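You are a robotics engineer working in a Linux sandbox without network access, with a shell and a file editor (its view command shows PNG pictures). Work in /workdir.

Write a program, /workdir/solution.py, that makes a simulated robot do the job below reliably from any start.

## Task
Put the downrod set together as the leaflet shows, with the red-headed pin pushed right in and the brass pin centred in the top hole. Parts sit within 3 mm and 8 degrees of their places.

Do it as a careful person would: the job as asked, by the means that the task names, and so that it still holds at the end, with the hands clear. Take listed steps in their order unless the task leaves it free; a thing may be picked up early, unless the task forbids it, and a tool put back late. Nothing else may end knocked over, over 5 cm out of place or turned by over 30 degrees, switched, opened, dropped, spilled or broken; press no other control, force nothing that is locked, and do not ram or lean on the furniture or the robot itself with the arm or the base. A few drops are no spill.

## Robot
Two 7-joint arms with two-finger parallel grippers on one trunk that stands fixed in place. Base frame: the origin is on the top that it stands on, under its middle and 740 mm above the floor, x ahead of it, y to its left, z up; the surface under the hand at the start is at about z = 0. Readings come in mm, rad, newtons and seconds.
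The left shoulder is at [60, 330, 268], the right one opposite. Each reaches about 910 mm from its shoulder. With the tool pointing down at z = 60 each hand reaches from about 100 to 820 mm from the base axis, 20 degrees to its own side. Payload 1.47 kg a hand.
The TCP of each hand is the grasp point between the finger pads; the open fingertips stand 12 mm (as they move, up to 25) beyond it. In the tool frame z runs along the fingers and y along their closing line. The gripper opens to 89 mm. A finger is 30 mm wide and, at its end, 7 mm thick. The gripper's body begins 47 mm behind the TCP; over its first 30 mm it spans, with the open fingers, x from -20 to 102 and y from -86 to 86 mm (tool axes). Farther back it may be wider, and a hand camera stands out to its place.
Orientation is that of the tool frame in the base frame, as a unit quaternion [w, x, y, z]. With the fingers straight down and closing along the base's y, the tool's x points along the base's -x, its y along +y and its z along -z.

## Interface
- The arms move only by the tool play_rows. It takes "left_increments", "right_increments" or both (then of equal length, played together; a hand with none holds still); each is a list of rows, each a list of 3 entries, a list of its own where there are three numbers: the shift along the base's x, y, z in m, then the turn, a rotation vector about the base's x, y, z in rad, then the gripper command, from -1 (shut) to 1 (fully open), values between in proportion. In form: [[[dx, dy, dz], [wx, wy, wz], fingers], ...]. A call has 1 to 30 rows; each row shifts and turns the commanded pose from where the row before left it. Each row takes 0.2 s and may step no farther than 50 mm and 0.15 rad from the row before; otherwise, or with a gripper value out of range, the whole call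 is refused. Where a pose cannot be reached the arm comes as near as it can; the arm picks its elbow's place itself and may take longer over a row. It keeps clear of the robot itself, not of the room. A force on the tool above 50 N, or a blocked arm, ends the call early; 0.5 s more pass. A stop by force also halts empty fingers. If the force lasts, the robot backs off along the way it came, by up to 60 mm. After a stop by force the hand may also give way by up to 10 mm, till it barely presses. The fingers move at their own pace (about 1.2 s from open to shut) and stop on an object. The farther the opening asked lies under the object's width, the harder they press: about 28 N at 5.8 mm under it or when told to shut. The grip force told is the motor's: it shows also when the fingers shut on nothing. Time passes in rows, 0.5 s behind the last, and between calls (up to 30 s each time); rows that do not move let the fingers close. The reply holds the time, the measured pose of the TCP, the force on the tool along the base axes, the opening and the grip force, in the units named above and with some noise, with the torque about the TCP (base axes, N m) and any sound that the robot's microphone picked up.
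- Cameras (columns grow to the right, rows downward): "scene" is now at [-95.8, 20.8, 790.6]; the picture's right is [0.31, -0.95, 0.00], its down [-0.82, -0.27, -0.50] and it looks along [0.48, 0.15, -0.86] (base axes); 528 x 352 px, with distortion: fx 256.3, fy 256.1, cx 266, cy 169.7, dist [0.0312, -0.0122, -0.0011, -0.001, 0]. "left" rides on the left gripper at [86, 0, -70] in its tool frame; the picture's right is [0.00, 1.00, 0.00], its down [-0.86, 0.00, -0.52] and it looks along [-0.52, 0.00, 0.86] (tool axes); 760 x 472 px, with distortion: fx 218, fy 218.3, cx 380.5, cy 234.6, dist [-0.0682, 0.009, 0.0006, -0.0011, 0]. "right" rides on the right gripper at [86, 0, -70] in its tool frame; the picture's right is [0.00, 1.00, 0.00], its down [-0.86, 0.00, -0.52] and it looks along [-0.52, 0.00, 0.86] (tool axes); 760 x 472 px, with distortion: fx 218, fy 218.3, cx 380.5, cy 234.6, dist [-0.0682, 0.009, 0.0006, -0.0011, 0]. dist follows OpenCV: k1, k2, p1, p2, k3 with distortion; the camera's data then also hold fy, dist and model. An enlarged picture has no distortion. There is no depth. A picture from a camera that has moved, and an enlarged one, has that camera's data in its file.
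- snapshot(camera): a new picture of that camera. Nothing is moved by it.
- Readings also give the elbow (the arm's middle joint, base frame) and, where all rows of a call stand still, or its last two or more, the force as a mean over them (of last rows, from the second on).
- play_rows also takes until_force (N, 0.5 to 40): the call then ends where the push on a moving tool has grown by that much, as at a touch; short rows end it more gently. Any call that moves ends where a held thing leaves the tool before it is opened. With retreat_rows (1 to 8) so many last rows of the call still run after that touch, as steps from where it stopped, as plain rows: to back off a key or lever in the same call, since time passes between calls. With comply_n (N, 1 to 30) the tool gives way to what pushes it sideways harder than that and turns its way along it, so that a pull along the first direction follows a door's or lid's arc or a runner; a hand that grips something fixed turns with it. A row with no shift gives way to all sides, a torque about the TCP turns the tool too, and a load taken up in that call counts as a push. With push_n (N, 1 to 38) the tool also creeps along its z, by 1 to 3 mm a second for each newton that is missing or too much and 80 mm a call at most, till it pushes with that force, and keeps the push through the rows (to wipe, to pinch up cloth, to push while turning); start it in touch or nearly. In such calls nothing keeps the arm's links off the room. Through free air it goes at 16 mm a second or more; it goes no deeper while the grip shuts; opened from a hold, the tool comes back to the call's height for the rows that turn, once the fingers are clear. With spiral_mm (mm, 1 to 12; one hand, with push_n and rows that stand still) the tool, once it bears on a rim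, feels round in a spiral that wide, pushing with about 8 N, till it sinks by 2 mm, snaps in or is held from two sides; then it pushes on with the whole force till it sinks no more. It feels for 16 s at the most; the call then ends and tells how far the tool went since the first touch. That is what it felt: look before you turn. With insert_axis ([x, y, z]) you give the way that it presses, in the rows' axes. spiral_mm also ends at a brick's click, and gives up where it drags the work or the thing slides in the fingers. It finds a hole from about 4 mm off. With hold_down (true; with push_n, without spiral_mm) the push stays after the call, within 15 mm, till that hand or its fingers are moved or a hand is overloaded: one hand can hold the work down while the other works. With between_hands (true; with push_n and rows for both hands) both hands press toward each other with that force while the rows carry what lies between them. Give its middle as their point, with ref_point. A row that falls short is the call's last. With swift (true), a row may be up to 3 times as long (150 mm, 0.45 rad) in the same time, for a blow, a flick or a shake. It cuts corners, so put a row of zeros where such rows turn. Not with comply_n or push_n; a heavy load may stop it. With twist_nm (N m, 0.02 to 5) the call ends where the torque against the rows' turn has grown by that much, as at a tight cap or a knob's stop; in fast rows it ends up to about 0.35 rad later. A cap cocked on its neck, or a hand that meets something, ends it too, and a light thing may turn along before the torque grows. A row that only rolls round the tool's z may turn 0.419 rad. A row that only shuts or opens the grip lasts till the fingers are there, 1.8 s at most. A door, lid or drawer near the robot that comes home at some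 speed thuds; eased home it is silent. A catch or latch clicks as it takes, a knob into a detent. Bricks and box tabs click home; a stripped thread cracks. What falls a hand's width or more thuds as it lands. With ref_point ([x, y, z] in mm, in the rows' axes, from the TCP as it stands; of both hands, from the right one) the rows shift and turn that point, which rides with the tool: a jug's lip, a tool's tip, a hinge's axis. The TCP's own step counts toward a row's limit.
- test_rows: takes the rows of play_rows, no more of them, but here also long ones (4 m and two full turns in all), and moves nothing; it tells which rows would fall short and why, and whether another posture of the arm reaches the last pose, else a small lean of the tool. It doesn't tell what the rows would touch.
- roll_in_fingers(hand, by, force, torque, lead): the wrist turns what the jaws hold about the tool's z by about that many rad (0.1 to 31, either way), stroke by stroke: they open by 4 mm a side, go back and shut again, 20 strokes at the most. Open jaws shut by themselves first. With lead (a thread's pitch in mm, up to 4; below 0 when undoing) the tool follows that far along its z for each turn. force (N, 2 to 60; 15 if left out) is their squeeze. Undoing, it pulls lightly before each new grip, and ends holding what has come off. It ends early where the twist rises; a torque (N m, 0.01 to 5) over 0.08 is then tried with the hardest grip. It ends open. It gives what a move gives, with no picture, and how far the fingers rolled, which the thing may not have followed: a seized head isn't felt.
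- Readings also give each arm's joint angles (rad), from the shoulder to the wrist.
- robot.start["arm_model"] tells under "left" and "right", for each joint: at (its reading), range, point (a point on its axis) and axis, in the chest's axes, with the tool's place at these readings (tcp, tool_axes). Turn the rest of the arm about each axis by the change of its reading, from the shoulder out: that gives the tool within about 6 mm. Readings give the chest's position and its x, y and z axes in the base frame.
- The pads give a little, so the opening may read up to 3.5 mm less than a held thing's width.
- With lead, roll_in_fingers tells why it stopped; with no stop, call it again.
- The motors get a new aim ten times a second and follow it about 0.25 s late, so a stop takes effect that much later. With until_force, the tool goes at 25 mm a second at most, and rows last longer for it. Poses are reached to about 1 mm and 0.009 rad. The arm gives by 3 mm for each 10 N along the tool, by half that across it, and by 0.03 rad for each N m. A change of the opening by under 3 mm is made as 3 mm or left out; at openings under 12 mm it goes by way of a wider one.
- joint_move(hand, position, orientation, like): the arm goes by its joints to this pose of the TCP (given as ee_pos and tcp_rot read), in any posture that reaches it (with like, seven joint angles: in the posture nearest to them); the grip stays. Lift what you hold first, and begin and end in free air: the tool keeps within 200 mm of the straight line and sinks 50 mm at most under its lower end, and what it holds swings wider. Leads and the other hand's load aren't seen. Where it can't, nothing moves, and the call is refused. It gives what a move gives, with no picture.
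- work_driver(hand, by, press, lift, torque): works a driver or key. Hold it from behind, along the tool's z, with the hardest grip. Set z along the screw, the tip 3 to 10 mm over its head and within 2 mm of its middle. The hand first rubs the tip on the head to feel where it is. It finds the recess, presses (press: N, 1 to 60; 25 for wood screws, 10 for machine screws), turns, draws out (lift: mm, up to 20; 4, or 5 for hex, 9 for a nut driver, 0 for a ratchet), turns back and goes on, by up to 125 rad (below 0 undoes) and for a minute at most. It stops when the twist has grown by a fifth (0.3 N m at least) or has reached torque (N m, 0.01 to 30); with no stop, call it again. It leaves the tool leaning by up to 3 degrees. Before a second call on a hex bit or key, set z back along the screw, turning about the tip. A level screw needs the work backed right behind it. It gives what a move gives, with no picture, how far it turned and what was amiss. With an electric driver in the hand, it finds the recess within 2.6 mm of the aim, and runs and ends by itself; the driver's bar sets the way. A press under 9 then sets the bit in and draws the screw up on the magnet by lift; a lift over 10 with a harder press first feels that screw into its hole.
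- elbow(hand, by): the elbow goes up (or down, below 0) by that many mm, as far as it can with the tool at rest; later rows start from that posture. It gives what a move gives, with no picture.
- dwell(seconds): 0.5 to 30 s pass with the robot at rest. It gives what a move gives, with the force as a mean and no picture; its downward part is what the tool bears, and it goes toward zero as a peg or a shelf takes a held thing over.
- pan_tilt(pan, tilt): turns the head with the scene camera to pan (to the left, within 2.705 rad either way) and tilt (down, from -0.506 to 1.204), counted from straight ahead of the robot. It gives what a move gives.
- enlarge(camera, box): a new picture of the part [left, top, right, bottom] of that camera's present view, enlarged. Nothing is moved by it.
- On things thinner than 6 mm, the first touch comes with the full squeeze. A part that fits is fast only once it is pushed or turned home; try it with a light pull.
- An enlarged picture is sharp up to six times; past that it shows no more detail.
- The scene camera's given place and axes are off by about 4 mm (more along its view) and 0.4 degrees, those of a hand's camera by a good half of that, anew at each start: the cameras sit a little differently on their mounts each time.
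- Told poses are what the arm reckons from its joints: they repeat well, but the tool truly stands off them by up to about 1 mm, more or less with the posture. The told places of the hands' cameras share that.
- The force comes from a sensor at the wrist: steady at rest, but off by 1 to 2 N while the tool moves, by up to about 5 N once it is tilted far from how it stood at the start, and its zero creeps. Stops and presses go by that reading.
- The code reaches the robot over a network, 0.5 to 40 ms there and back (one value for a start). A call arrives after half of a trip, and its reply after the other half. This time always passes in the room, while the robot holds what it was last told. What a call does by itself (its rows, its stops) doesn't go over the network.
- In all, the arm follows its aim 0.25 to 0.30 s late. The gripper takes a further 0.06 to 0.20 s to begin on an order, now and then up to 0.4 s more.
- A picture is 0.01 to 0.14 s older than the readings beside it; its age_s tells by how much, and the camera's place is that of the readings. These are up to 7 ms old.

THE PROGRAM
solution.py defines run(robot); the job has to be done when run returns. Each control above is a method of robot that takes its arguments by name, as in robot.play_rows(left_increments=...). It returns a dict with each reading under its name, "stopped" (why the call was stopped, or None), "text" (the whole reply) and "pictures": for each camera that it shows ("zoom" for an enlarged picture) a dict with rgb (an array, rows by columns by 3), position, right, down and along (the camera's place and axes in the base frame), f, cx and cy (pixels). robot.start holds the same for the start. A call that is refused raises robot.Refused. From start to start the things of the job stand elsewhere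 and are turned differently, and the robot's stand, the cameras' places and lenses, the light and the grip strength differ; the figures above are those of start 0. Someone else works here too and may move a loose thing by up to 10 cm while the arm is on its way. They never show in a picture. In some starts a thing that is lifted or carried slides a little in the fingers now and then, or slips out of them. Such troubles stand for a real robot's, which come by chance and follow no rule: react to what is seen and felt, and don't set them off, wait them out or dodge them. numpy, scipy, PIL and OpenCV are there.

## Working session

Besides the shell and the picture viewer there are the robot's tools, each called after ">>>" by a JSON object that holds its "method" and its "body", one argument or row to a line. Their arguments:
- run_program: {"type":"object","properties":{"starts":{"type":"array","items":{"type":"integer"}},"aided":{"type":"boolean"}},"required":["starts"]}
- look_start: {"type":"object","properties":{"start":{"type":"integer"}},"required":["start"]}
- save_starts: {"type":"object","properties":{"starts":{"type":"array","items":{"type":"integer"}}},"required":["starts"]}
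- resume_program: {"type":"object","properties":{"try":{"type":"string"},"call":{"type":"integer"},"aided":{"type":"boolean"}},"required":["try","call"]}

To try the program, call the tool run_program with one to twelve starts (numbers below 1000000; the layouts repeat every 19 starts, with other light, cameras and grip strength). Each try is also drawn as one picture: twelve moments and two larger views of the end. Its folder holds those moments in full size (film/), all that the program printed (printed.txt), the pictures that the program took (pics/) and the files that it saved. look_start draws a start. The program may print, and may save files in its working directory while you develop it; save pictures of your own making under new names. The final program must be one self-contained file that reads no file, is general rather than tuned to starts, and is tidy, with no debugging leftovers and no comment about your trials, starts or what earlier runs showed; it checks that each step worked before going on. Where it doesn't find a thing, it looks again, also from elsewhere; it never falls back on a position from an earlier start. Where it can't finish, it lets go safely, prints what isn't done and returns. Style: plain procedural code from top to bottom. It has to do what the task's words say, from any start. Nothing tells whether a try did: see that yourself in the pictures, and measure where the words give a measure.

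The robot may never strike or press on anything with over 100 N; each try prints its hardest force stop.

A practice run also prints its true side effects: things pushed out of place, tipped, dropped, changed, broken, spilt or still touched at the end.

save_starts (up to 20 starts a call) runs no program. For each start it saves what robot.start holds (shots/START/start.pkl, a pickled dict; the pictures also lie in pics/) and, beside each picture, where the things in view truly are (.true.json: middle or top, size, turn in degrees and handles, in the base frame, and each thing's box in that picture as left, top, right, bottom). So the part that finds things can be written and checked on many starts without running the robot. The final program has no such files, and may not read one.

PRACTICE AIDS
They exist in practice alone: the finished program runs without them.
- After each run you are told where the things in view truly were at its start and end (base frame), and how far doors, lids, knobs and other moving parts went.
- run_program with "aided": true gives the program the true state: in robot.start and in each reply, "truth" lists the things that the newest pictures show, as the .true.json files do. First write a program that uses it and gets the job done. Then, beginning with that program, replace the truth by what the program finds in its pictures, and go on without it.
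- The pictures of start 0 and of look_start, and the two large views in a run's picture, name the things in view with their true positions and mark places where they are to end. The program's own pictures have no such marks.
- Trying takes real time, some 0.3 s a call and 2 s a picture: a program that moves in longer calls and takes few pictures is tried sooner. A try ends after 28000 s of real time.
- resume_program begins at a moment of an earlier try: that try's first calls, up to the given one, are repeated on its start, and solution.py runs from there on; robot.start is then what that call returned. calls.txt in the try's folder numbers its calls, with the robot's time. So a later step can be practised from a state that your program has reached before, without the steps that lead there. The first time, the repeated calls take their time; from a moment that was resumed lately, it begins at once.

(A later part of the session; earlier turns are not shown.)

```bash
cd /workdir && cat src/d_robot.py
```

```text
# ---------------------------------------------------------------- the robot and what it knows

SIDE = dict(left=1, right=-1)
SHOULDER = dict(left=np.array([60.0, 330.0, 0.0]), right=np.array([60.0, -330.0, 0.0]))
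CAMERA_AT = np.array([85.7, 0.0, -70.4])
CAMERA_AXES = turn([0, -0.5434, 0]) @ turn(UP * np.pi / 2)
WRIST = 247.0     # how far the wrist is behind the TCP
STEP = 30.0       # how far a hand travels in one row

now = {}          # the newest readings
aim = {}          # hand -> the pose it was last told
jaws = {}         # hand -> the opening it was last told
cameras = {}      # hand -> its camera's lens and the corrections to its place
held = {}         # hand -> (name, pose in the tool frame) of what it holds
holds = {}        # hand -> the width of its grip, and whether its load can be fitted directly from it
way_out = {}      # hand -> the pose to back off to when its work at close quarters is over
parked = set()    # the hands that are out of the way
baulked = set()   # the hands that could not bring the pin now at hand to its hole
botched = []      # the grasps that have failed since the last one that held
barred = []       # (hand, pose) for each pose that an arm has failed to get to
parts = {}        # name -> pose of each part that has been found and is not held
measured = set()  # the parts whose pose comes from a close look
lost = {}         # name -> where a part was last, which may now lie any way round
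fitted = []       # the parts that are in their place
world = {}        # where the leaflet, the rod's holder and the pin rest are


def fingertip(gap):
    """How far the fingertips stand beyond the TCP at this opening."""
    return np.interp(gap, [20, 45, 67, 89], [25.3, 23.3, 19.3, 12.0])


def tool_axes(yaw, pitch=0.0, roll=0.0):
    """Fingers down, the camera on the side given by yaw; pitch lowers the camera's side."""
    return turn(UP * yaw) @ turn([0, pitch, 0]) @ turn([roll, 0, 0]) @ np.diag([1.0, -1.0, -1.0])


def yaw_of(axes):
    return bearing(np.cross(UP, axes[:, 1]) + axes[:, 0])


def pose_of(hand):
    w, x, y, z = now[hand + "_tcp_rot"]
    return np.array(now[hand + "_ee_pos"], float), Rotation.from_quat([x, y, z, w]).as_matrix()


def gap_of(hand):
    """The opening that the fingers have or are on their way to."""
    return holds[hand]["width"] if hand in held else jaws[hand]


def other(hand):
    return "left" if hand == "right" else "right"


def forget(name):
    """Notes that a part is not where it was thought to be."""
    lost[name] = middle_of(name, parts.pop(name))
    measured.discard(name)
    if name in fitted:
        fitted.remove(name)


# ---------------------------------------------------------------- keeping clear

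def crust(*spans, gap):
    """Points on the faces of a box."""
    points = block(*spans, gap=gap)
    return points[((points == points.min(0)) | (points == points.max(0))).any(1)]


@functools.cache
def hand_points(gap):
    """Points on the hand, its camera and its wrist, in the tool frame."""
    tip, half = fingertip(gap), gap / 2
    finger = np.vstack([crust((-15, 15), (half, half + 7), (tip - 11, tip), gap=5),
                        crust((-15, 15), (half, half + 13), (tip - 30, tip - 11), gap=9),
                        crust((-15, 15), (half, half + 24), (tip - 50, tip - 30), gap=12),
                        crust((-15, 15), (half, 52 + 0.38 * gap), (-90, tip - 52), gap=14)])
    points = [finger, finger * [1, -1, 1],
              crust((-24, 24), (-54, 54), (-80, -47), gap=12), crust((-33, 33), (-54, 54), (-150, -95), gap=16),
              crust((-58, -30), (-17, 17), (-118, -80), gap=14), crust((72, 110), (-22, 22), (-97, -65), gap=12),
              crust((37, 80), (-18, 18), (-122, -92), gap=15)]
    return np.vstack(points + [circle(50, z, 12) for z in (-160, -200, -240, -280)])


def laden_points(hand):
    """Points on the hand as it is now and on its load."""
    return np.vstack([hand_points(gap_of(hand))] + ([skin_of(*held[hand])] if hand in held else []))


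def obstacles_but(*without):
    """What stands on the table, as upright rounded boxes: x, y, yaw, half length and width, rounding, top."""
    rows = [(0, 0, 0, 0, 0, 42, 800)]
    for x, y, _ in SHOULDER.values():
        rows += [(x, y, 0, 0, 0, 66, 16), (x, y, 0, 0, 0, 52, 330)]
    for name, pose in parts.items():
        if name not in without:
            rows += boxes_of(name, pose)
    if "holder" in world:
        rows += [(*world["holder"][:2], 0, 0, 0, 20, 30), (*world["holder"][:2], 0, 0, 0, 42, 5)]
    if "rest" in world:
        origin, axes = world["rest"]
        rows += [(*(origin + axes @ [x, y, 0])[:2], bearing(axes[:, 0]), length, width, 0, top)
                 for x, y, length, width, top in REST_BLOCKS]
    return np.array(rows, float)


def boxes_of(name, pose):
    axis = pose[1][:, 2]
    if abs(axis[2]) < 0.98:
        frame = turn(UP * bearing(axis))
        points = skin_of(name, pose) @ frame
        low, high = points.min(0), points.max(0)
        return [(*(frame @ (low + high) / 2)[:2], bearing(axis), *(high - low)[:2] / 2, 0, high[2])]
    radius, z = SHAPES[name]["profile"].T
    middle, z = middle_of(name, pose), pose[0][2] + axis[2] * z
    shoulder = z[radius > 0.8 * radius.max()].max()
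    neck = radius[z >= min(shoulder + 1, z.max())].max()
    return [(*middle[:2], 0, 0, 0, radius.max(), shoulder), (*middle[:2], 0, 0, 0, neck, z.max())]


def box_gaps(points, obstacles):
    x, y, yaw, length, width, rounding, top = obstacles.T
    dx, dy = points[:, :1] - x, points[:, 1:2] - y
    u = np.abs(dx * np.cos(yaw) + dy * np.sin(yaw)) - length
    v = np.abs(dy * np.cos(yaw) - dx * np.sin(yaw)) - width
    out = np.hypot(np.maximum(u, 0), np.maximum(v, 0)) + np.minimum(np.maximum(u, v), 0) - rounding
    over = points[:, 2:] - top
    return np.hypot(np.maximum(out, 0), np.maximum(over, 0)) + np.minimum(np.maximum(out, over), 0)


def leaflet_gap(points):
    """How far the points are from the leaflet and from the wall that stands close behind it."""
    deep, along, high = ((points - world["leaflet"][0]) @ world["leaflet"][1]).T
    board = np.maximum.reduce([high * np.cos(LEAFLET_SLOPE) - deep * np.sin(LEAFLET_SLOPE), -deep,
                               np.abs(along) - LEAFLET_WIDTH / 2, high - LEAFLET_FACE * np.sin(LEAFLET_SLOPE)])
    return np.minimum(board - 12, 0.75 * LEAFLET_DEPTH - deep)


def clearance(poses, points, obstacles):
    """The least room, up to 30 mm, that these points of the tool frame have in any of the poses."""
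    least = 30.0
    for origin, axes in poses:
        placed = origin + points @ axes.T
        low, high = placed.min(0), placed.max(0)
        aside = np.maximum(low[:2] - obstacles[:, :2], obstacles[:, :2] - high[:2]).max(1)
        near = obstacles[(aside < obstacles[:, 3:6].sum(1) + 30) & (obstacles[:, 6] > low[2] - 30)]
        least = min(least, leaflet_gap(placed).min(), box_gaps(placed, near).min(initial=30),
                    low[2] if low[2] < -0.5 else 30)
    return least


def room_for(hand, poses, *without):
    """The clearance of the hand as it is now, with its load, from all but the named parts."""
    return clearance(poses, laden_points(hand), obstacles_but(*without))


def outward(hand, pose):
    """How much the fingers point away from the hand's shoulder, from -1 to 1."""
    return pose[1][:, 2] @ unit(flat(pose[0] - SHOULDER[hand]))


def wrist_room(hand, poses):
    """The least room of the forearm's end, which stands out beside the tool's axis.

    It comes low where the tool leans, and may swing right under the axis if the fingers point outward."""
    ends = []
    for origin, axes in [pose for pose in poses if pose[1][2, 2] > -0.96]:
        along = axes[:, 2]
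        side = flat(-along if outward(hand, (origin, axes)) > 0.2 else SHOULDER[hand] - origin + WRIST * along)
        ends.append(origin - WRIST * along + align(-UP, along) @ unit(side) * 76)
    if not ends:
        return np.inf
    ends = np.array(ends)
    return min(ends[:, 2].min(), leaflet_gap(ends).min(), box_gaps(ends, obstacles_but()).min()) - 55


def roomy(hand, pose):
    """A place near the pose's where the hand, raised high, is well in reach and clear of the robot itself."""
    place, rival = flat(pose[0]), SHOULDER[other(hand)]
    limits = [(SHOULDER[hand], 210, 600), (np.zeros(3), 200, np.inf), (rival, 240, np.inf),
              (rival - 105 * flat(pose[1][:, 0]), 175, np.inf)]
    for centre, least, most in limits * 4:
        distance = max(apart(place, centre), 1.0)
        if not least <= distance <= most:
            place = centre + (place - centre) * min(max(distance, least), most) / distance
    return place


def strain(hand, pose):
    """A cost for how awkward a pose is for the arm; infinite where it is hopeless."""
    wrist = pose[0] - WRIST * pose[1][:, 2]
    stretch = apart(wrist, SHOULDER[hand])
    twist = abs(wrap(yaw_of(pose[1]) - bearing(pose[0] - SHOULDER[hand])))
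    if (twist > 2.6 or not 140 < stretch < 725 or apart(wrist, SHOULDER[other(hand)]) < 145
            or outward(hand, pose) > 0.65 or wrist_room(hand, [pose]) < 10):
        return np.inf
    return (np.interp(stretch, [140, 170, 240, 450, 725], [90, 14, 0, 0, 8]) + 0.8 * twist + 8 * max(twist - 2, 0)
            + 0.2 * apart(roomy(hand, pose), pose[0]) + 10 * max(outward(hand, pose), 0)
            + 100 * sum(arm == hand and unlike(pose, place) < 70 for arm, place in barred))


# ---------------------------------------------------------------- moving

def straight(start, goal, step=STEP):
    spin = turn_between(start[1], goal[1])
    count = int(np.ceil(max(np.linalg.norm(goal[0] - start[0]) / step, np.linalg.norm(spin) / 0.13, 1e-3)))
    return [(start[0] + s * (goal[0] - start[0]), turn(s * spin) @ start[1]) for s in np.arange(1, count + 1) / count]


def swing(hand, start, goal):
    """A path round the shoulder that never turns the camera towards it, where the wrist's range ends."""
    ends, leans = [], []
    for origin, axes in (start, goal):
        azimuth = bearing(origin - SHOULDER[hand])
        ends.append([apart(origin, SHOULDER[hand]), azimuth, origin[2], azimuth + wrap(yaw_of(axes) - azimuth)])
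        leans.append(turn(-UP * yaw_of(axes)) @ axes)
    change, spin = np.subtract(ends[1], ends[0]), turn_between(*leans)
    length = np.linalg.norm(change[:3] * [1, max(ends[0][0], ends[1][0]), 1])
    count = int(np.ceil(max(length / STEP, np.hypot(change[3], np.linalg.norm(spin)) / 0.13, 1e-3)))
    path = []
    for s in np.arange(1, count + 1) / count:
        radius, azimuth, z, yaw = ends[0] + s * change
        path.append((SHOULDER[hand] + radius * heading(azimuth) + z * UP, turn(UP * yaw) @ turn(s * spin) @ leans[0]))
    return path


def ascent(hand, end, height, shares):
    """A path from an end of a route up to the height. Between these shares of its rise it draws to a roomy place."""
    origin, axes = end
    top = max(height, origin[2])
    first, second = np.interp(shares, [0, 1], [np.clip(90, origin[2], top), top])
    place, path = roomy(hand, end), [end]
    for corner in (flat(origin) + first * UP, place + second * UP, place + top * UP):
        if np.linalg.norm(corner - path[-1][0]) > 0.01:
            path += straight(path[-1], (corner, axes))
    return path


def routes(hand, goal):
    """Clear ways to the goal: straight if it is near, then the lowest of each kind that goes up, across and down."""
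    start = aim[hand]
    points, obstacles = laden_points(hand), obstacles_but()
    at_ends = min(18, clearance([start, goal], points, obstacles) - 0.5)
    if np.linalg.norm(goal[0] - start[0]) < 120 and np.linalg.norm(turn_between(start[1], goal[1])) < 0.3:
        if clearance(straight(start, goal, 10), points, obstacles) >= max(at_ends, 1):
            yield straight(start, goal)
    lowest = 62 - min((points @ axes[2]).min() for axes in (start[1], goal[1]))
    heights = np.arange(max(lowest, min(start[0][2], goal[0][2])), 420, 25)
    margins = (28, 14, at_ends) if hand in held else (14, at_ends)
    cramped = any(apart(roomy(hand, end), end[0]) > 1 for end in (start, goal))
    for shares in ((0, 1), (0, 0.2), (1, 1)) if cramped else ((1, 1),):
        for across, height in itertools.product(margins, heights):
            up, down = [ascent(hand, end, height, shares) for end in (start, goal)]
            over = swing(hand, up[-1], down[-1])
            between = [((a[0] + b[0]) / 2, a[1]) for a, b in zip(over, over[1:])]
            if (clearance(up + down, points, obstacles) >= min(at_ends, max(at_ends - 4, 1))
                    and clearance(over + between, points, obstacles) >= across
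                    and wrist_room(hand, up + over + down) >= min(20, wrist_room(hand, [start, goal]) - 3)):
                yield up[1:] + over + down[-2::-1]
                break


def rows_for(hand, path):
    command = float(np.clip(jaws[hand] / 44.5 - 1, -1, 1))
    return [[((b[0] - a[0]) / 1000).tolist(), turn_between(a[1], b[1]).tolist(), command]
            for a, b in zip([aim[hand]] + path, path)]


def reachable(robot, hand, path):
    picked = [path[k] for k in np.unique(np.linspace(len(path) - 1, 0, min(len(path), 30)).round().astype(int))]
    try:
        reply = robot.test_rows(**{hand + "_increments": rows_for(hand, picked)})
    except robot.Refused:
        return False
    return not reply.get(hand + " hand would fall short")


def play(robot, hand, path, **options):
    """Follows the path and comes to rest. False if a touch that was asked for ended it."""
    parked.discard(hand)
    path = path + path[-1:] * 2
    rows = rows_for(hand, path)
    for first in range(0, len(rows), 30):
        now.update(robot.play_rows(**{hand + "_increments": rows[first:first + 30]}, **options))
        stop = now["stopped"] or ""
        origin, axes = aim[hand] = pose_of(hand)
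        if hand in held and ("left the tool" in stop or now[hand + "_grip_width"] < gap_of(hand) - 3):
            jaws[hand] = gap_of(hand) + 12
            name, seat = held.pop(hand)
            lost[name] = middle_of(name, compose(aim[hand], seat))
            raise Setback(f"the {TITLES[name]} slipped out of the fingers")
        if "as was asked" in stop:
            return False
        due, slack = path[:first + 30][-1], 1 if first + 30 >= len(rows) else 4
        off, askew = origin - due[0], turn_between(due[1], axes)
        if stop or np.linalg.norm(off) > 4 * slack or np.linalg.norm(askew) > 0.04 * slack:
            barred.append((hand, path[-1]))
            if np.linalg.norm(now[hand + "_force"]) > 8:
                way_out.setdefault(hand, shifted(aim[hand], 20 * UP))
            raise Setback(stop or f"the {hand} arm fell short of its pose")
    aim[hand] = due[0] + 0.3 * off, turn(0.3 * askew) @ due[1]
    return True


def move(robot, hand, goal, step=STEP):
    play(robot, hand, straight(aim[hand], goal, step))


def feel(robot, hand, goal, force=5.0, step=5.0):
    """Moves gently to the goal. False if something was touched on the way."""
    return play(robot, hand, straight(aim[hand], goal, step), until_force=force)


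def grip(robot, hand, gap):
    jaws[hand] = gap
    play(robot, hand, [aim[hand]] * 2)
    return now[hand + "_grip_width"]


def back_off(robot, hand):
    move(robot, hand, way_out.pop(hand), step=15)


def travel(robot, hand, goal, then=()):
    """Travels to the goal if a way is clear and the poses after it can be reached as well.

    On a long way the elbow drifts down, so it is raised again."""
    for path in routes(hand, goal):
        if reachable(robot, hand, path + list(then)):
            play(robot, hand, path)
            if abs(np.sin(now[hand + "_joint angles"][2])) > 0.35:
                now.update(robot.elbow(hand=hand, by=300))
            return True
    return False


def go(robot, hand, goal, then=()):
    """Travels to a place of work, once the other hand is out of the way."""
    if strain(hand, goal) == np.inf or room_for(hand, [goal]) < 2:
        return False
    park(robot, other(hand))
    return travel(robot, hand, goal, then)


def unwind(robot, hand):
    """Brings an empty arm whose shoulder has turned over back to its plain posture."""
    if np.cos(now[hand + "_joint angles"][2]) > 0 or hand in held:
        return
    for azimuth in SIDE[hand] * np.array([-0.85, -0.3, 0.4]):
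        goal = SHOULDER[hand] + 440 * heading(azimuth) + 380 * UP, tool_axes(azimuth)
        if room_for(hand, [goal]) >= 30 and travel(robot, hand, goal):
            q = now[hand + "_joint angles"]
            like = [float(-SIDE[hand] * azimuth), float(q[1] * np.cos(q[2])), 0.0, q[3], 0.0, q[5], q[6]]
            now.update(robot.joint_move(hand=hand, position=now[hand + "_ee_pos"], orientation=now[hand + "_tcp_rot"],
                                        like=like))
            aim[hand] = pose_of(hand)
            return


def park(robot, hand):
    """Takes the hand as far to its own side as the wall allows."""
    if hand in parked:
        return
    if hand not in held:
        jaws[hand] = 20.0
    unwind(robot, hand)
    for azimuth, radius in ((35, 380), (55, 300), (35, 280), (15, 250), (0, 220), (-15, 215), (-30, 215), (-45, 215)):
        azimuth = SIDE[hand] * np.radians(azimuth)
        goal = SHOULDER[hand] + radius * heading(azimuth) + 340 * UP, tool_axes(azimuth + SIDE[hand] * 2.0)
        if room_for(hand, [goal]) > 5 and travel(robot, hand, goal):
            break
    parked.add(hand)


# ---------------------------------------------------------------- looking

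def plain_view(picture):
    axes = np.column_stack([picture[key] for key in ("right", "down", "along")])
    return dict(rgb=picture["rgb"], f=picture["f"], cx=picture["cx"], cy=picture["cy"],
                dist=picture.get("dist", (0, 0)), eye=np.array(picture["position"], float),
                axes=Rotation.from_matrix(axes).as_matrix())


def mounted(view, mount):
    """The view with its camera placed on the tool by the mount's corrections."""
    view["eye"], view["axes"] = compose(view["tool"], (CAMERA_AT + mount[:3], turn(mount[3:]) @ CAMERA_AXES))
    return view


def hand_view(hand, picture):
    view, camera = plain_view(picture), cameras[hand]
    axes = turn(camera["tilt"]) @ view["axes"] @ CAMERA_AXES.T
    view.update(tool=(view["eye"] + camera["shift"] - axes @ CAMERA_AT, axes), gap=now[hand + "_grip_width"],
                screens={name: parts[name] for name in fitted})
    if hand in held:
        view["screens"][held[hand][0]] = compose(view["tool"], held[hand][1])
    return mounted(view, camera["mount"])


def zoom(robot, hand, point, radius):
    """An enlarged picture of what lies within radius of the point."""
    lens = mounted(dict(cameras[hand]["lens"], tool=pose_of(hand)), cameras[hand]["mount"])
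    size = np.array(lens["rgb"].shape[1::-1], float)
    middle = project(lens, point)
    extent = np.abs(project(lens, point + circle(radius, 0, 8) @ lens["axes"].T) - middle).max(0)
    half = size * np.clip((extent / size).max(), 1 / 12, 0.499)
    middle = np.clip(middle, half, size - half)
    return robot.enlarge(camera=hand, box=[*(middle - half).tolist(), *(middle + half).tolist()])["pictures"]["zoom"]


def look(robot, hand, point, radius):
    return hand_view(hand, zoom(robot, hand, point, radius))


def calibrate(robot, hand):
    """Finds how the hand's camera sits on the tool, from views of the coupling on all sides that it can reach."""
    spot, camera = parts["coupling"][0], cameras[hand]
    pictures, tools = [], []
    for side, height in ((1, 260), (1, 80), (0, 150), (-1, 80), (-1, 260)):
        options = [(flat(spot) + UP * (height + more), tool_axes(bearing(spot - SHOULDER[hand]) + side * twist))
                   for twist in (1.5, 1.1, 0.7) for more in (0, 40, 90)]
        if any(go(robot, hand, pose) for pose in options[:9 if side else 3]):
            pictures.append(zoom(robot, hand, spot + 18 * UP, 52))
            tools.append(pose_of(hand))
    if len(pictures) < 4:
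        return False
    camera["tilt"] += np.mean([turn_between(hand_view(hand, p)["tool"][1], t[1]) for p, t in zip(pictures, tools)], 0)
    camera["shift"] += np.mean([t[0] - hand_view(hand, p)["tool"][0] for p, t in zip(pictures, tools)], 0)
    views = [hand_view(hand, picture) for picture in pictures]
    spread = np.array([3, 3, 3, 0.008, 0.008, 0.008, 8, 8, 0.5, 0.1])
    start = np.array([0, 0, 0, 0, 0, 0, spot[0], spot[1], 0, bearing(parts["coupling"][1][:, 0])])
    x = np.concatenate([camera["mount"], start[6:]])

    def coupling(x):
        return x[6:9], turn(UP * x[9])

    def errors(x):
        return np.hstack([0.2 * misfit(pairs, mounted(view, x[:6]), coupling(x)) for pairs, view in zip(found, views)]
                         + [(x - start) / spread])

    for reach in (14, 4, 1, 0):
        found = [match("coupling", mounted(view, x[:6]), coupling(x), reach) for view in views]
        x = least_squares(errors, x, loss="soft_l1", x_scale=spread, max_nfev=20).x
    scores = [match("coupling", mounted(view, x[:6]), coupling(x), 0)["score"] for view in views]
    if min(scores) < 0.3:
        forget("coupling")
        raise Setback("the coupling was not where it was expected")
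    camera.update(mount=x[:6], known=True)
    parts["coupling"] = quartered(views, coupling(x))
    return True
```

```bash
cd /workdir && cat src/e_handling.py
```

```text
def scan(robot, hand):
    """Notes where the loose things in a wide picture are."""
    view = hand_view(hand, robot.enlarge(camera=hand, box=[180, 25, 580, 273])["pictures"]["zoom"])
    mask = open_table(view)
    tints = colours(view, mask)
    loose = [name for name in TITLES if name not in view["screens"]]
    seen = {}

    def shift(name, pose):
        return apart(middle_of(name, pose), middle_of(name, parts[name]))

    def plausible(name, pose):
        """A part is not where another is, and has only left its place if that can be seen to be empty."""
        for rival, place in seen.items():
            both = SHAPES[rival]["radius"] + SHAPES[name]["radius"]
            if rival not in PINS and apart(middle_of(name, pose), middle_of(rival, place)) < both - 16:
                return False
        return name not in parts or shift(name, pose) < 14 or (
            shift(name, pose) < 130 and in_picture(view, project(view, middle_of(name, parts[name])), 40))

    def accept(candidates):
        for score, name, pose in sorted(candidates, key=lambda found: -found[0] / USUAL_SCORE[found[1]]):
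            if score > 0.78 * USUAL_SCORE[name] and name not in seen and plausible(name, pose):
                seen[name] = pose

    candidates = find_standing(view, mask, tints, [name for name in loose if name in SIGNS])
    if "holder" not in world:
        candidates += find_rod(view, tints)
    mask[cv2.dilate(tints["blue"], np.ones((11, 11), np.uint8)) > 0] = 0
    for name in set(parts) - set(lost):
        blot(mask, view, skin_of(name, parts[name]), 4)
    for name in loose:
        if name in lost and name in SIGNS:
            candidates += find_fallen(view, mask, tints[SIGNS[name]["colour"]], name)
    accept(candidates)
    for name, pose in seen.items():
        blot(tints["red"], view, skin_of(name, pose), 2)
        blot(tints["gold"], view, skin_of(name, pose), 2)
    accept([found for name, tint in zip(PINS, ("red", "gold")) if name in loose
            for found in find_pin(view, tints[tint], name)])
    for name, pose in seen.items():
        if name not in measured or shift(name, pose) > 14:
            parts[name] = pose
            measured.discard(name)
    if "rod" in seen and upright(seen["rod"]) and apart(seen["rod"][0], world.get("holder", seen["rod"][0])) < 25:
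        world["holder"] = seen["rod"][0]
    rest = find_rest(view, tints["blue"])
    if rest and (cameras[hand]["known"] or "rest" not in world):
        world["rest"] = rest


def reluctance(hand, hands=SIDE):
    """A cost for changing to a hand, high if it is not among these or if its camera could not be checked."""
    unchecked = cameras[other(hand)]["known"] and not cameras[hand]["known"]
    return 4 * (hand in parked) + 60 * (unchecked or hand not in hands)


def hands_for(point):
    """The hands that may work at the point, the likelier first; one that holds something has to go on."""
    return list(held) or sorted(SIDE, key=lambda hand: apart(point, SHOULDER[hand]) + 50 * reluctance(hand))


def search(robot, names):
    """Looks over the table from one place after another until the named things are found."""
    names = set(names) - {load for load, _ in held.values()}
    places = [(*lost[name][:2], 260, twist) for name in names if name in lost for twist in (0, 1.5, -1.5)]
    places += [(350, y, 380, 0) for y in (0, 280, -280)]
    places += [(x, y, 260, twist) for twist in (0, 1.5) for x in (250, 430) for y in (-120, 120, -400, 400)]
    for x, y, z, twist in places:
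        if all(name in parts or name in world for name in names):
            return
        place = np.array([x, y, z], float)
        for hand, back, more in itertools.product(hands_for(place), (0, 70), (0, 1.0, -1.0)):
            outward = unit(flat(place - SHOULDER[hand]))
            push = max(230 - apart(place, SHOULDER[hand]), -back)
            if go(robot, hand, (place + push * outward, tool_axes(twist + more))):
                scan(robot, hand)
                break
    missing = [name for name in TITLES if name in names and name not in parts]
    for name in missing:
        lost.setdefault(name, np.array([350.0, 0.0, 0.0]))
    if missing:
        raise Setback("cannot find the " + ", the ".join(TITLES[name] for name in missing))


def sighting(robot, hand, name, margin):
    pose, shape = parts[name], SHAPES[name]
    if name == "rod" and upright(pose):
        return look(robot, hand, pose[0] + ROD_HOLE * pose[1][:, 2], 22 + margin)
    return look(robot, hand, middle_of(name, pose), max(shape["radius"], shape["height"] / 2) + margin)


def measure(name, views):
    """Refines a loose part's pose from close views. If it is not there, forgets it and returns False."""
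    pose, height = parts[name], SHAPES[name]["height"]
    if name in PINS:
        pose, score = fit(name, views[:1], pose, [6, 6, 0, 0, 0, 0.15], 12, pivot=height / 2)
        if len(views) > 1:
            pose, score = fit(name, views, pose, [4, 4, 4, 0.1, 0.1, 0], 8, frame=pose[1], pivot=height / 2)
        elif near_rest(middle_of(name, pose)):
            rest, likeness = fit("rest", views, world["rest"], [2, 2, 0, 0, 0, 0.02], 5)
            world["rest"] = rest if likeness > 0.35 else world["rest"]
    elif not upright(pose) or (name in lost and name != "rod"):
        pose, score = any_attitude(name, views, middle_of(name, pose), bearing(pose[1][:, 2]), 12, [pose])
    if name not in PINS and upright(pose):
        rise = 2.0 * (name == "rod")
        standing = pose[0] if rise else flat(pose[0]), turn(UP * bearing(pose[1][:, 0]))
        pose, score = fit(name, views[-1:], standing, [8, 8, rise, 0, 0, 0], 12)
        if SHAPES[name]["holes"]:
            pose, score = fit(name, views[-1:], spun(name, views, pose), [2, 2, rise / 4, 0, 0, 0.05], 1)
    if min(score, match(name, views[-1], pose, 0)["score"]) < 0.5 * USUAL_SCORE[name]:
        forget(name)
        return False
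    parts[name] = shifted(pose, UP * max(-skin_of(name, pose)[:, 2].min(), 0))
    measured.add(name)
    return True


# ---------------------------------------------------------------- picking up and putting down

def standing_grasps(name, origin, axes):
    width, tips = GRIPS[name]
    yaws = np.radians(np.arange(0, 360, 15))
    if name == "rod":
        yaws = bearing(axes[:, 0]) + np.radians([0, 15, -15, 30, -30, 180, 165, 195, 150, 210])
    for yaw, pitch in itertools.product(yaws, (0, 0.2, 0.35, 0.5, -0.3)):
        tool = tool_axes(yaw, pitch)
        edge = 0 if name in ("cup", "rod") else 8 * np.sign(pitch)
        contact = origin + UP * (tips + (16 - abs(edge)) * abs(np.sin(pitch)))
        for side in (CUP_WALL, -CUP_WALL) if name == "cup" else (0,):
            yield dict(pose=(contact - tool @ [edge, side, fingertip(width)], tool), width=width, gap=width + 19,
                       cost=(60 if name in ("cup", "rod") else 25) * abs(pitch), direct=True)


def pin_grasps(name, origin, axes):
    """A direct grasp holds the rear end only, with the rest of the pin standing out under the camera.

    A hold tells where along the pin the pads press, how far that is from their middle, and the hand's lean."""
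    if name == "red":
        leans = [(0, 0), (0, 0.2), (0, -0.2), (0.3, 0), (-0.3, 0), (0.3, 0.15), (0.3, -0.15), (0, 0.45), (0, -0.45)]
        holds = [(44, edge, *lean) for edge in (10, -10) for lean in leans] + [(44, 0, 0, 0)]
        places = (7, 15, 23, 31, 42)
    else:
        holds = [(37.5, edge, 0, 0) for edge in (11.5, -11.5, 13, -13)]
        places = (7, 14, 21)
    holds += [(along, edge, 0, 0) for along in places for edge in (13, 0, -13)]
    holds += [(along, 13.5 * np.sign(pitch), pitch, 0) for along in places for pitch in (0.35, 0.7, -0.35, -0.7)]
    head = origin + np.vstack([circle(6.5, z, 8) for z in (36, 43, 50)]) @ axes.T
    for (along, edge, pitch, roll), toward, spare in itertools.product(holds, (-1, 1), (12, 7)):
        width = 13 if name == "red" and along > RED_SHAFT else 6
        slope = -np.arcsin(toward * axes[2, 2]) + (0.11 * toward if name == "red" else 0)
        tool = tool_axes(bearing(toward * axes[:, 2]), slope + pitch, roll)
        contact = origin + along * axes[:, 2]
        floor = REST_BLOCKS[0][4] if contact[2] > width / 2 + 1.8 and near_rest(contact) else 0
        outer = (width + spare) / 2 + 7
        corners = block((-15 - edge, 15 - edge), (-outer, outer), (0, 0), gap=99)
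        depth = min(5, contact[2] - floor - 0.7 + (corners @ tool[2]).min())
        tips = contact - tool @ [edge, 0, -depth]
        x, _, z = ((head - tips) @ tool).T
        if depth > 1.1 and not (name == "red" and width < 13 and ((np.abs(x) < 16.5) & (z < 1)).any()):
            direct = along > 36 and 0 < edge < 12 and toward < 0 and pitch <= 0
            yield dict(pose=(tips - fingertip(width) * tool[:, 2], tool), width=width, gap=width + spare, direct=direct,
                       cost=30 * np.hypot(pitch, roll) + 35 * (not direct) + (12 - spare) + 5 * (abs(edge) > 12))


def near_rest(point):
    return "rest" in world and apart(point, world["rest"][0]) < 75


def fallen_grasps(name, origin, axes):
    """Grasps across the widest section, leaning so that the hand can then turn the part towards upright."""
    if name not in WAISTS:
        raise Setback(f"the {TITLES[name]} lies so that the fingers cannot take it")
    width, along = WAISTS[name]
    axis, contact = axes[:, 2], origin + along * axes[:, 2]
    yaws = np.arange(12) * np.pi / 6 if axis[2] < -0.98 else bearing(axis) + np.array([0, np.pi])
    for yaw, pitch in itertools.product(yaws, (0.75, 0.6, 0.45, 0.3, 0, -0.3, -0.6, -0.9)):
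        tool = tool_axes(yaw, pitch)
        slant = np.arctan2(axis @ tool[:, 0], -axis @ tool[:, 2])
        depth = min(9, (contact[2] - 1 - 16 * abs(np.sin(pitch))) / np.cos(pitch))
        yield dict(pose=(contact - tool[:, 2] * (fingertip(width) - depth), tool), width=width,
                   gap=min(width + 22, 88.5), direct=False,
                   cost=np.inf if depth < 2 else 40 * max(slant - 1, -slant - 0.6, 0) + 15 * abs(pitch))


def grasps(name):
    """The ways to take hold of a part, each with its pose, the pose above it, its room and its cost."""
    kind = pin_grasps if name in PINS else standing_grasps if upright(parts[name]) else fallen_grasps
    either_way = name in ("rod", "ring", "brass") and not upright(parts[name])
    poses = [parts[name], reversed_pose(name, parts[name])] if either_way else [parts[name]]
    options, obstacles = [dict(grasp, part=pose) for pose in poses for grasp in kind(name, *pose)], obstacles_but(name)
    top = skin_of(name, parts[name])[:, 2].max()
    for grasp in options:
        pose = grasp["pose"]
        grasp["above"] = shifted(pose, UP * max(top + 55 - pose[0][2], 45))
        grasp["room"] = -np.inf
        if grasp["cost"] < np.inf and min(strain(hand, pose) for hand in SIDE) < np.inf:
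            shut = hand_points(grasp["width"])
            points = np.vstack([hand_points(grasp["gap"]), shut[shut[:, 2] > 0]])
            floor = min(pose[0][2] + (points @ pose[1][2]).min() + 0.5, 4)
            grasp["room"] = clearance([shifted(pose, UP * z) for z in (0, 12, 30, 60)], points,
                                      obstacles[obstacles[:, 6] > floor])
        grasp["cost"] += 0.8 * max(16 - grasp["room"], 0) + 8 * max(3 - grasp["room"], 0) + 60 * (grasp["room"] < 1)
        grasp["cost"] += 25 * sum(unlike(pose, tried) < 8 for tried in botched)
    return options


def first_reached(robot, options):
    """Goes to the goal of the cheapest option that can be reached, and returns that option or None.

    An option is a dict with a cost, the hand, its goal and the poses that are to follow (then)."""
    failed = []
    for option in sorted(options, key=lambda option: option["cost"]):
        hand, goal = option["hand"], option["goal"]
        if option["cost"] == np.inf or len(failed) > 90:
            break
        if any(hand == tried and np.linalg.norm(goal[0] - pose[0]) < 30
               and np.linalg.norm(turn_between(pose[1], goal[1]) * [3, 3, 1]) < 0.4 for tried, pose in failed):
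            continue
        jaws[hand] = option.get("gap", jaws[hand])
        if go(robot, hand, goal, option["then"]):
            return option
        failed.append((hand, goal))
    return None


def approach(robot, name, hands, aside):
    """Takes a hand over the best grasp that it can reach, or high up to one side of it."""
    options = []
    for grasp, hand, side in itertools.product(grasps(name), SIDE, (60, -60) if aside else (0,)):
        goal = shifted(grasp["above"], 100 * aside * UP + side * flat(grasp["pose"][1][:, 1]))
        cost = grasp["cost"] + strain(hand, grasp["pose"]) + reluctance(hand, hands)
        cost += 0.1 * strain(hand, goal) if aside else 0.02 * min(unlike(goal, aim[hand]), 300)
        options.append(dict(grasp, cost=cost, hand=hand, goal=goal, then=[grasp["above"], grasp["pose"]], grasp=grasp))
    option = first_reached(robot, options)
    if option is None:
        forget(name)
        raise Setback(f"no hand can reach the {TITLES[name]}")
    return option["hand"], option["grasp"]


def close_in(robot, name, hands):
    """Looks at a part from aside and from over its best grasp, until that grasp stays the best.

    Returns the hand and the grasp, or None if the part is not where it was thought to be."""
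    expected = middle_of(name, parts[name])
    hand, _ = approach(robot, name, hands, aside=True)
    scan(robot, hand)
    views = [sighting(robot, hand, name, 18)]
    if apart(middle_of(name, parts[name]), expected) > 25 or not measure(name, views):
        return None
    for patience in (10, 20, 40, np.inf):
        hand, planned = approach(robot, name, hands, aside=False)
        views.append(sighting(robot, hand, name, 15))
        if not measure(name, views):
            return None
        grasp = min(grasps(name), key=lambda grasp: unlike(grasp["pose"], planned["pose"]))
        if unlike(grasp["pose"], planned["pose"]) < 20 and grasp["cost"] < planned["cost"] + patience:
            return hand, grasp
    return None


def pick(robot, name, hands=SIDE):
    """Takes hold of a loose part, if possible with one of these hands, and lifts it; returns the hand."""
    for hand in SIDE:
        unwind(robot, hand)
    for _ in range(7):
        search(robot, [name])
        hand, grasp = close_in(robot, name, hands) or (None, None)
        if hand and grasp["room"] > 1:
            take(robot, hand, name, grasp)
            return hand
        if hand and not make_room(robot, name, [grasp["pose"]], hand_points(grasp["gap"])):
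            rake(robot, name)
    raise Setback(f"could not get to the {TITLES[name]}")


def take(robot, hand, name, grasp):
    move(robot, hand, grasp["above"])
    way_out[hand] = grasp["above"]
    measured.discard(name)
    botched.append(grasp["pose"])
    if not feel(robot, hand, grasp["pose"], force=6) and aim[hand][0][2] > grasp["pose"][0][2] + 1.5:
        raise Setback(f"the fingers touched something above the {TITLES[name]}")
    if name in PINS and grasp["width"] < 10:
        feel(robot, hand, shifted(grasp["pose"], -2.5 * UP), force=2.5, step=0.5)
    width = grip(robot, hand, 0.0)
    if not -3.5 < width - grasp["width"] < 3 or width < 1.5:
        jaws[hand] = grasp["gap"]
        raise Setback(f"the fingers closed to {width:.0f} mm, not on the {TITLES[name]}")
    origin, axes = relative(pose_of(hand), grasp["part"])
    if name != "cup":
        origin, axes = origin * [1, 0, 1], align(axes[:, 2], unit(axes[:, 2] * [1, 0, 1])) @ axes
    held[hand] = name, (origin, axes)
    holds[hand] = dict(width=width, direct=grasp["direct"])
    del parts[name]
    lost.pop(name, None)
    botched.clear()
    way_out[hand] = shifted(aim[hand], 45 * UP)
    back_off(robot, hand)


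def fit_load(robot, hand, view=None):
    """Measures how the held part sits in the fingers now. False if it does not look as it should."""
    name, seat = held[hand]
    shape = SHAPES[name]
    if not cameras[hand]["known"]:
        return True
    if view is None:
        middle = middle_of(name, compose(pose_of(hand), seat))
        view = look(robot, hand, middle, max(shape["radius"], shape["height"] / 2) + 14)
    spread = dict(red=[1.5, 0.3, 1, 0, 0.04, 0.01], brass=[1.5, 0.3, 1, 0, 0.04, 0.01], cup=[3, 3, 3, 0.05, 0.06, 0],
                  rod=[2, 0.5, 3, 0.005, 0.04, 0.04]).get(name, [3, 0.7, 3, 0.01, 0.06, 0])
    pivot = (np.array([0, 0, 20]) - seat[0]) @ seat[1][:, 2]
    frame, best = view["tool"][1], 0.0
    origin, axes = compose(view["tool"], seat)
    for swivel, slide in itertools.product((0, 0.12, -0.12, 0.3, -0.3), (0,) if name in PINS else (0, 10, 20)):
        turned = turn(swivel * frame[:, 1]) @ axes
        guess = origin + (axes - turned)[:, 2] * pivot + slide * frame[:, 2], turned
        pose, score = fit(name, [view], guess, spread, np.array([4 if name == "cup" else 1.5, 8]), frame, pivot)
        if score > max(best, 0.6 * USUAL_SCORE[name]):
            held[hand], best = (name, relative(view["tool"], pose)), score
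        if best > 0.82 * USUAL_SCORE[name]:
            break
    return best > 0


def measure_load(robot, hand, view=None):
    if not fit_load(robot, hand, view):
        raise Setback(f"the {TITLES[held[hand][0]]} does not sit in the fingers as it should")


def tool_for(seat, axes, origin, direction):
    """The tool's pose, turned as little as may be from axes, that puts its load's origin and z there."""
    axes = align(axes @ seat[1][:, 2], direction) @ axes
    return origin - axes @ seat[0], axes


def let_go(robot, hand, by=12.0):
    name, seat = held.pop(hand)
    parts[name] = compose(pose_of(hand), seat)
    grip(robot, hand, now[hand + "_grip_width"] + by)


def free_spots(name, near):
    """Spots on the table, with their costs, where a part has room around it and both hands can work at it."""
    spots, obstacles = block((140, 470), (-300, 300), (0, 0), gap=10), obstacles_but(name)
    if "coupling" in measured and "red" not in fitted:
        origin, axes = parts["coupling"]
        obstacles = np.vstack([obstacles, (*origin[:2], bearing(axes[:, 0]), 100, 30, 0, SOCKET_TOP)])
    if name == "coupling" and "brass" in parts:
        obstacles = np.vstack([obstacles, (*middle_of("brass", parts["brass"])[:2], 0, 0, 0, 30, SOCKET_TOP)])
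    free = np.minimum((box_gaps(spots, obstacles) + np.where(obstacles[:, 6] < 30, 25, 0)).min(1),
                      leaflet_gap(spots) - 15)
    origin, axes = world["leaflet"]
    on_table = [pose[0] for pose in parts.values()] + list(SHOULDER.values())
    on_table += [origin + side * axes[:, 1] * LEAFLET_WIDTH / 2 for side in (1, -1)]
    hull = cv2.convexHull(np.array(on_table)[:, :2].astype(np.float32))
    outside = np.array([-cv2.pointPolygonTest(hull, (float(x), float(y)), True) for x, y, _ in spots])
    reach = np.array([np.linalg.norm(spots - shoulder, axis=1) for shoulder in SHOULDER.values()])
    cost = (-np.minimum(free, 135) + 2 * np.maximum(outside + 10, 0) + np.maximum(240 - reach.min(0), 0)
            + 0.6 * np.maximum(reach.max(0) - 560, 0) + 0.5 * np.maximum(220 - np.linalg.norm(spots, axis=1), 0)
            + 0.04 * np.linalg.norm(spots - flat(near), axis=1))
    chosen = []
    while len(chosen) < 10:
        chosen.append((spots[cost.argmin()], cost.min()))
        cost[np.linalg.norm(spots - chosen[-1][0], axis=1) < 40] = np.inf
    return chosen


def righting(hand):
    """The pitch of the hand at which its load is as it would rest on the table."""
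    name, seat = held[hand]
    slant = np.arctan2(seat[1][0, 2], -seat[1][2, 2])
    return np.sign(slant) * dict(red=np.pi / 2 - 0.11, brass=np.pi / 2).get(name, 0.0) - slant


def resting(hand, spot, yaw, limit):
    """The tool's pose that sets its load down at the spot, righted as far as a pitch within the limit does that.

    Also tells how far the load has yet to sink from there, where the hand would meet the table first."""
    name, seat = held[hand]
    axes, points = tool_axes(yaw, np.clip(righting(hand), -limit, limit)), hand_points(gap_of(hand) + 10)
    load = -(skin_of(name, seat) @ axes[2]).min()
    height = max(load + 0.3, (np.where(points[:, 2] > -40, 0.6, 6) - points @ axes[2]).max())
    return (flat(spot - axes @ middle_of(name, seat)) + height * UP, axes), height - load


def put_down(robot, hand, rating=None):
    """Sets the held part on a free spot; one that had fallen over as near to upright as the table allows.

    rating tells a further cost for a spot and a bearing of the part's x; pins are laid along the base's x."""
    fit_load(robot, hand)
    name, seat = held[hand]
    along, needed = bearing((tool_axes(0) @ seat[1])[:, 2 if name in PINS else 0]), abs(righting(hand))
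    limits = [np.pi] + [limit for limit in (1.42, 1.3, 1.1, 0.9, 0.7, 0.5) if limit < needed]
    options, points, obstacles = [], hand_points(gap_of(hand) + 10), obstacles_but()
    for (spot, cramped), angle in itertools.product(free_spots(name, aim[hand][0]), np.arange(12) * np.pi / 12):
        rated = 0.6 * cramped + (rating(spot, angle) if rating else 0)
        for way, limit in itertools.product((angle, angle + np.pi), limits):
            goal, sink = resting(hand, spot, way - along, limit)
            askew, tilt = dict(brass=abs(np.sin(way)), red=abs(way - np.pi)).get(name, 0), max(needed - limit, 0)
            cost = rated + strain(hand, goal) + 25 * askew + dict(rod=300, ball=25).get(name, 70) * tilt + sink
            if cost < np.inf and sink < 14 and clearance([goal], points, obstacles) > 6:
                options.append(dict(cost=cost, hand=hand, goal=shifted(goal, 55 * UP), then=[goal],
                                    plan=(spot, way - along, limit), tilt=tilt))
    option = first_reached(robot, options)
    if option is None:
        raise Setback(f"there is no place to put the {TITLES[name]}")
    fit_load(robot, hand)
    goal, sink = resting(hand, *option["plan"])
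    way_out[hand] = shifted(goal, 60 * UP)
    move(robot, hand, shifted(goal, 50 * UP))
    if not feel(robot, hand, goal, force=4) and aim[hand][0][2] > goal[0][2] + 5:
        barred.append((hand, goal))
        raise Setback(f"the {TITLES[name]} met something above the table")
    let_go(robot, hand, 10)
    back_off(robot, hand)
    if option["tilt"] > 0 or sink > 3.5:
        forget(name)


def make_room(robot, name, poses, points):
    """Moves the loose part that is most in the way of a hand in these poses; False if there is none."""
    loose = [rival for rival in parts if rival not in fitted + [name]]
    placed = np.vstack([origin + points @ axes.T for origin, axes in poses])
    rooms = [box_gaps(placed, np.array(boxes_of(rival, parts[rival]))).min() for rival in loose]
    if min(rooms, default=30) > 4 or world.get("clearing"):
        return False
    world["clearing"] = True
    try:
        put_down(robot, pick(robot, loose[np.argmin(rooms)]))
    finally:
        world["clearing"] = False
    return True


def rakes(name):
    """The ways to push a low part 40 mm along the table with the tips of the shut fingers."""
    skin, middle, points = skin_of(name, parts[name]), middle_of(name, parts[name]), hand_points(0)
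    floor = REST_BLOCKS[0][4] if skin[:, 2].min() > 1.8 and near_rest(middle) else 0
    obstacles = obstacles_but(name)
    obstacles = obstacles[obstacles[:, 6] > floor]
    leans = [(0, 0), (0.4, 0), (0.75, 0), (-0.4, 0), (0, 0.4), (0, -0.4), (0, 0.7), (0, -0.7)]
    for angle in bearing(parts[name][1][:, 2]) + np.arange(8) * np.pi / 4:
        way = heading(angle)
        gaps = [box_gaps(skin + way * far, obstacles).min() for far in (0, 10, 20, 30, 40)]
        if min(gaps) < min(gaps[0], 2) - 1:
            continue
        for quarter, lean in itertools.product(range(4), leans):
            axes = tool_axes(angle + quarter * np.pi / 2, *lean)
            hand = points @ axes.T
            hand -= hand[hand[:, 2] < hand[:, 2].min() + 1].mean(0)
            behind = ((skin - middle) @ way).min() - (hand[hand[:, 2] < np.ptp(skin[:, 2]) + 2] @ way).max() - 3
            start = flat(middle) + behind * way + (floor + 1.2) * UP + hand[0] - axes @ points[0], axes
            poses = [shifted(start, by) for by in (-70 * axes[:, 2], -30 * axes[:, 2], 0, 20 * way, 43 * way)]
            room = clearance(poses, points, obstacles[obstacles[:, 6] > floor + 1])
            if room > 2:
                yield dict(goal=poses[0], then=poses[2:], gap=0.0,
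                           cost=10 * np.hypot(*lean) - 2 * min(room, 10) - (gaps[-1] - gaps[0]))


def rake(robot, name):
    """Pushes a pin that the fingers cannot get round out into the open."""
    option = first_reached(robot, [dict(way, hand=hand, cost=way["cost"] + strain(hand, way["goal"]) + reluctance(hand))
                                   for way in (rakes(name) if name in PINS else []) for hand in SIDE])
    if option is None:
        raise Setback(f"there is no room to take the {TITLES[name]}")
    hand, (start, _, end) = option["hand"], option["then"]
    way_out[hand] = aim[hand]
    forget(name)
    if feel(robot, hand, start, force=4) or aim[hand][0][2] < start[0][2] + 1.5:
        feel(robot, hand, shifted(aim[hand], end[0] - start[0]), force=6, step=3)
        way_out[hand] = shifted(aim[hand], option["goal"][0] - start[0] - 0.1 * (end[0] - start[0]))
    back_off(robot, hand)


def fetch(robot, name, hands=SIDE):
    """Gets the part into one of these hands, held so that it can be fitted; returns that hand."""
    for _ in range(7):
        for hand in list(held):
            if held[hand][0] == name and holds[hand]["direct"] and reluctance(hand, hands) < 60:
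                return hand
            put_down(robot, hand)
        pick(robot, name, hands)
    raise Setback(f"could not get the right hold of the {TITLES[name]}")
```

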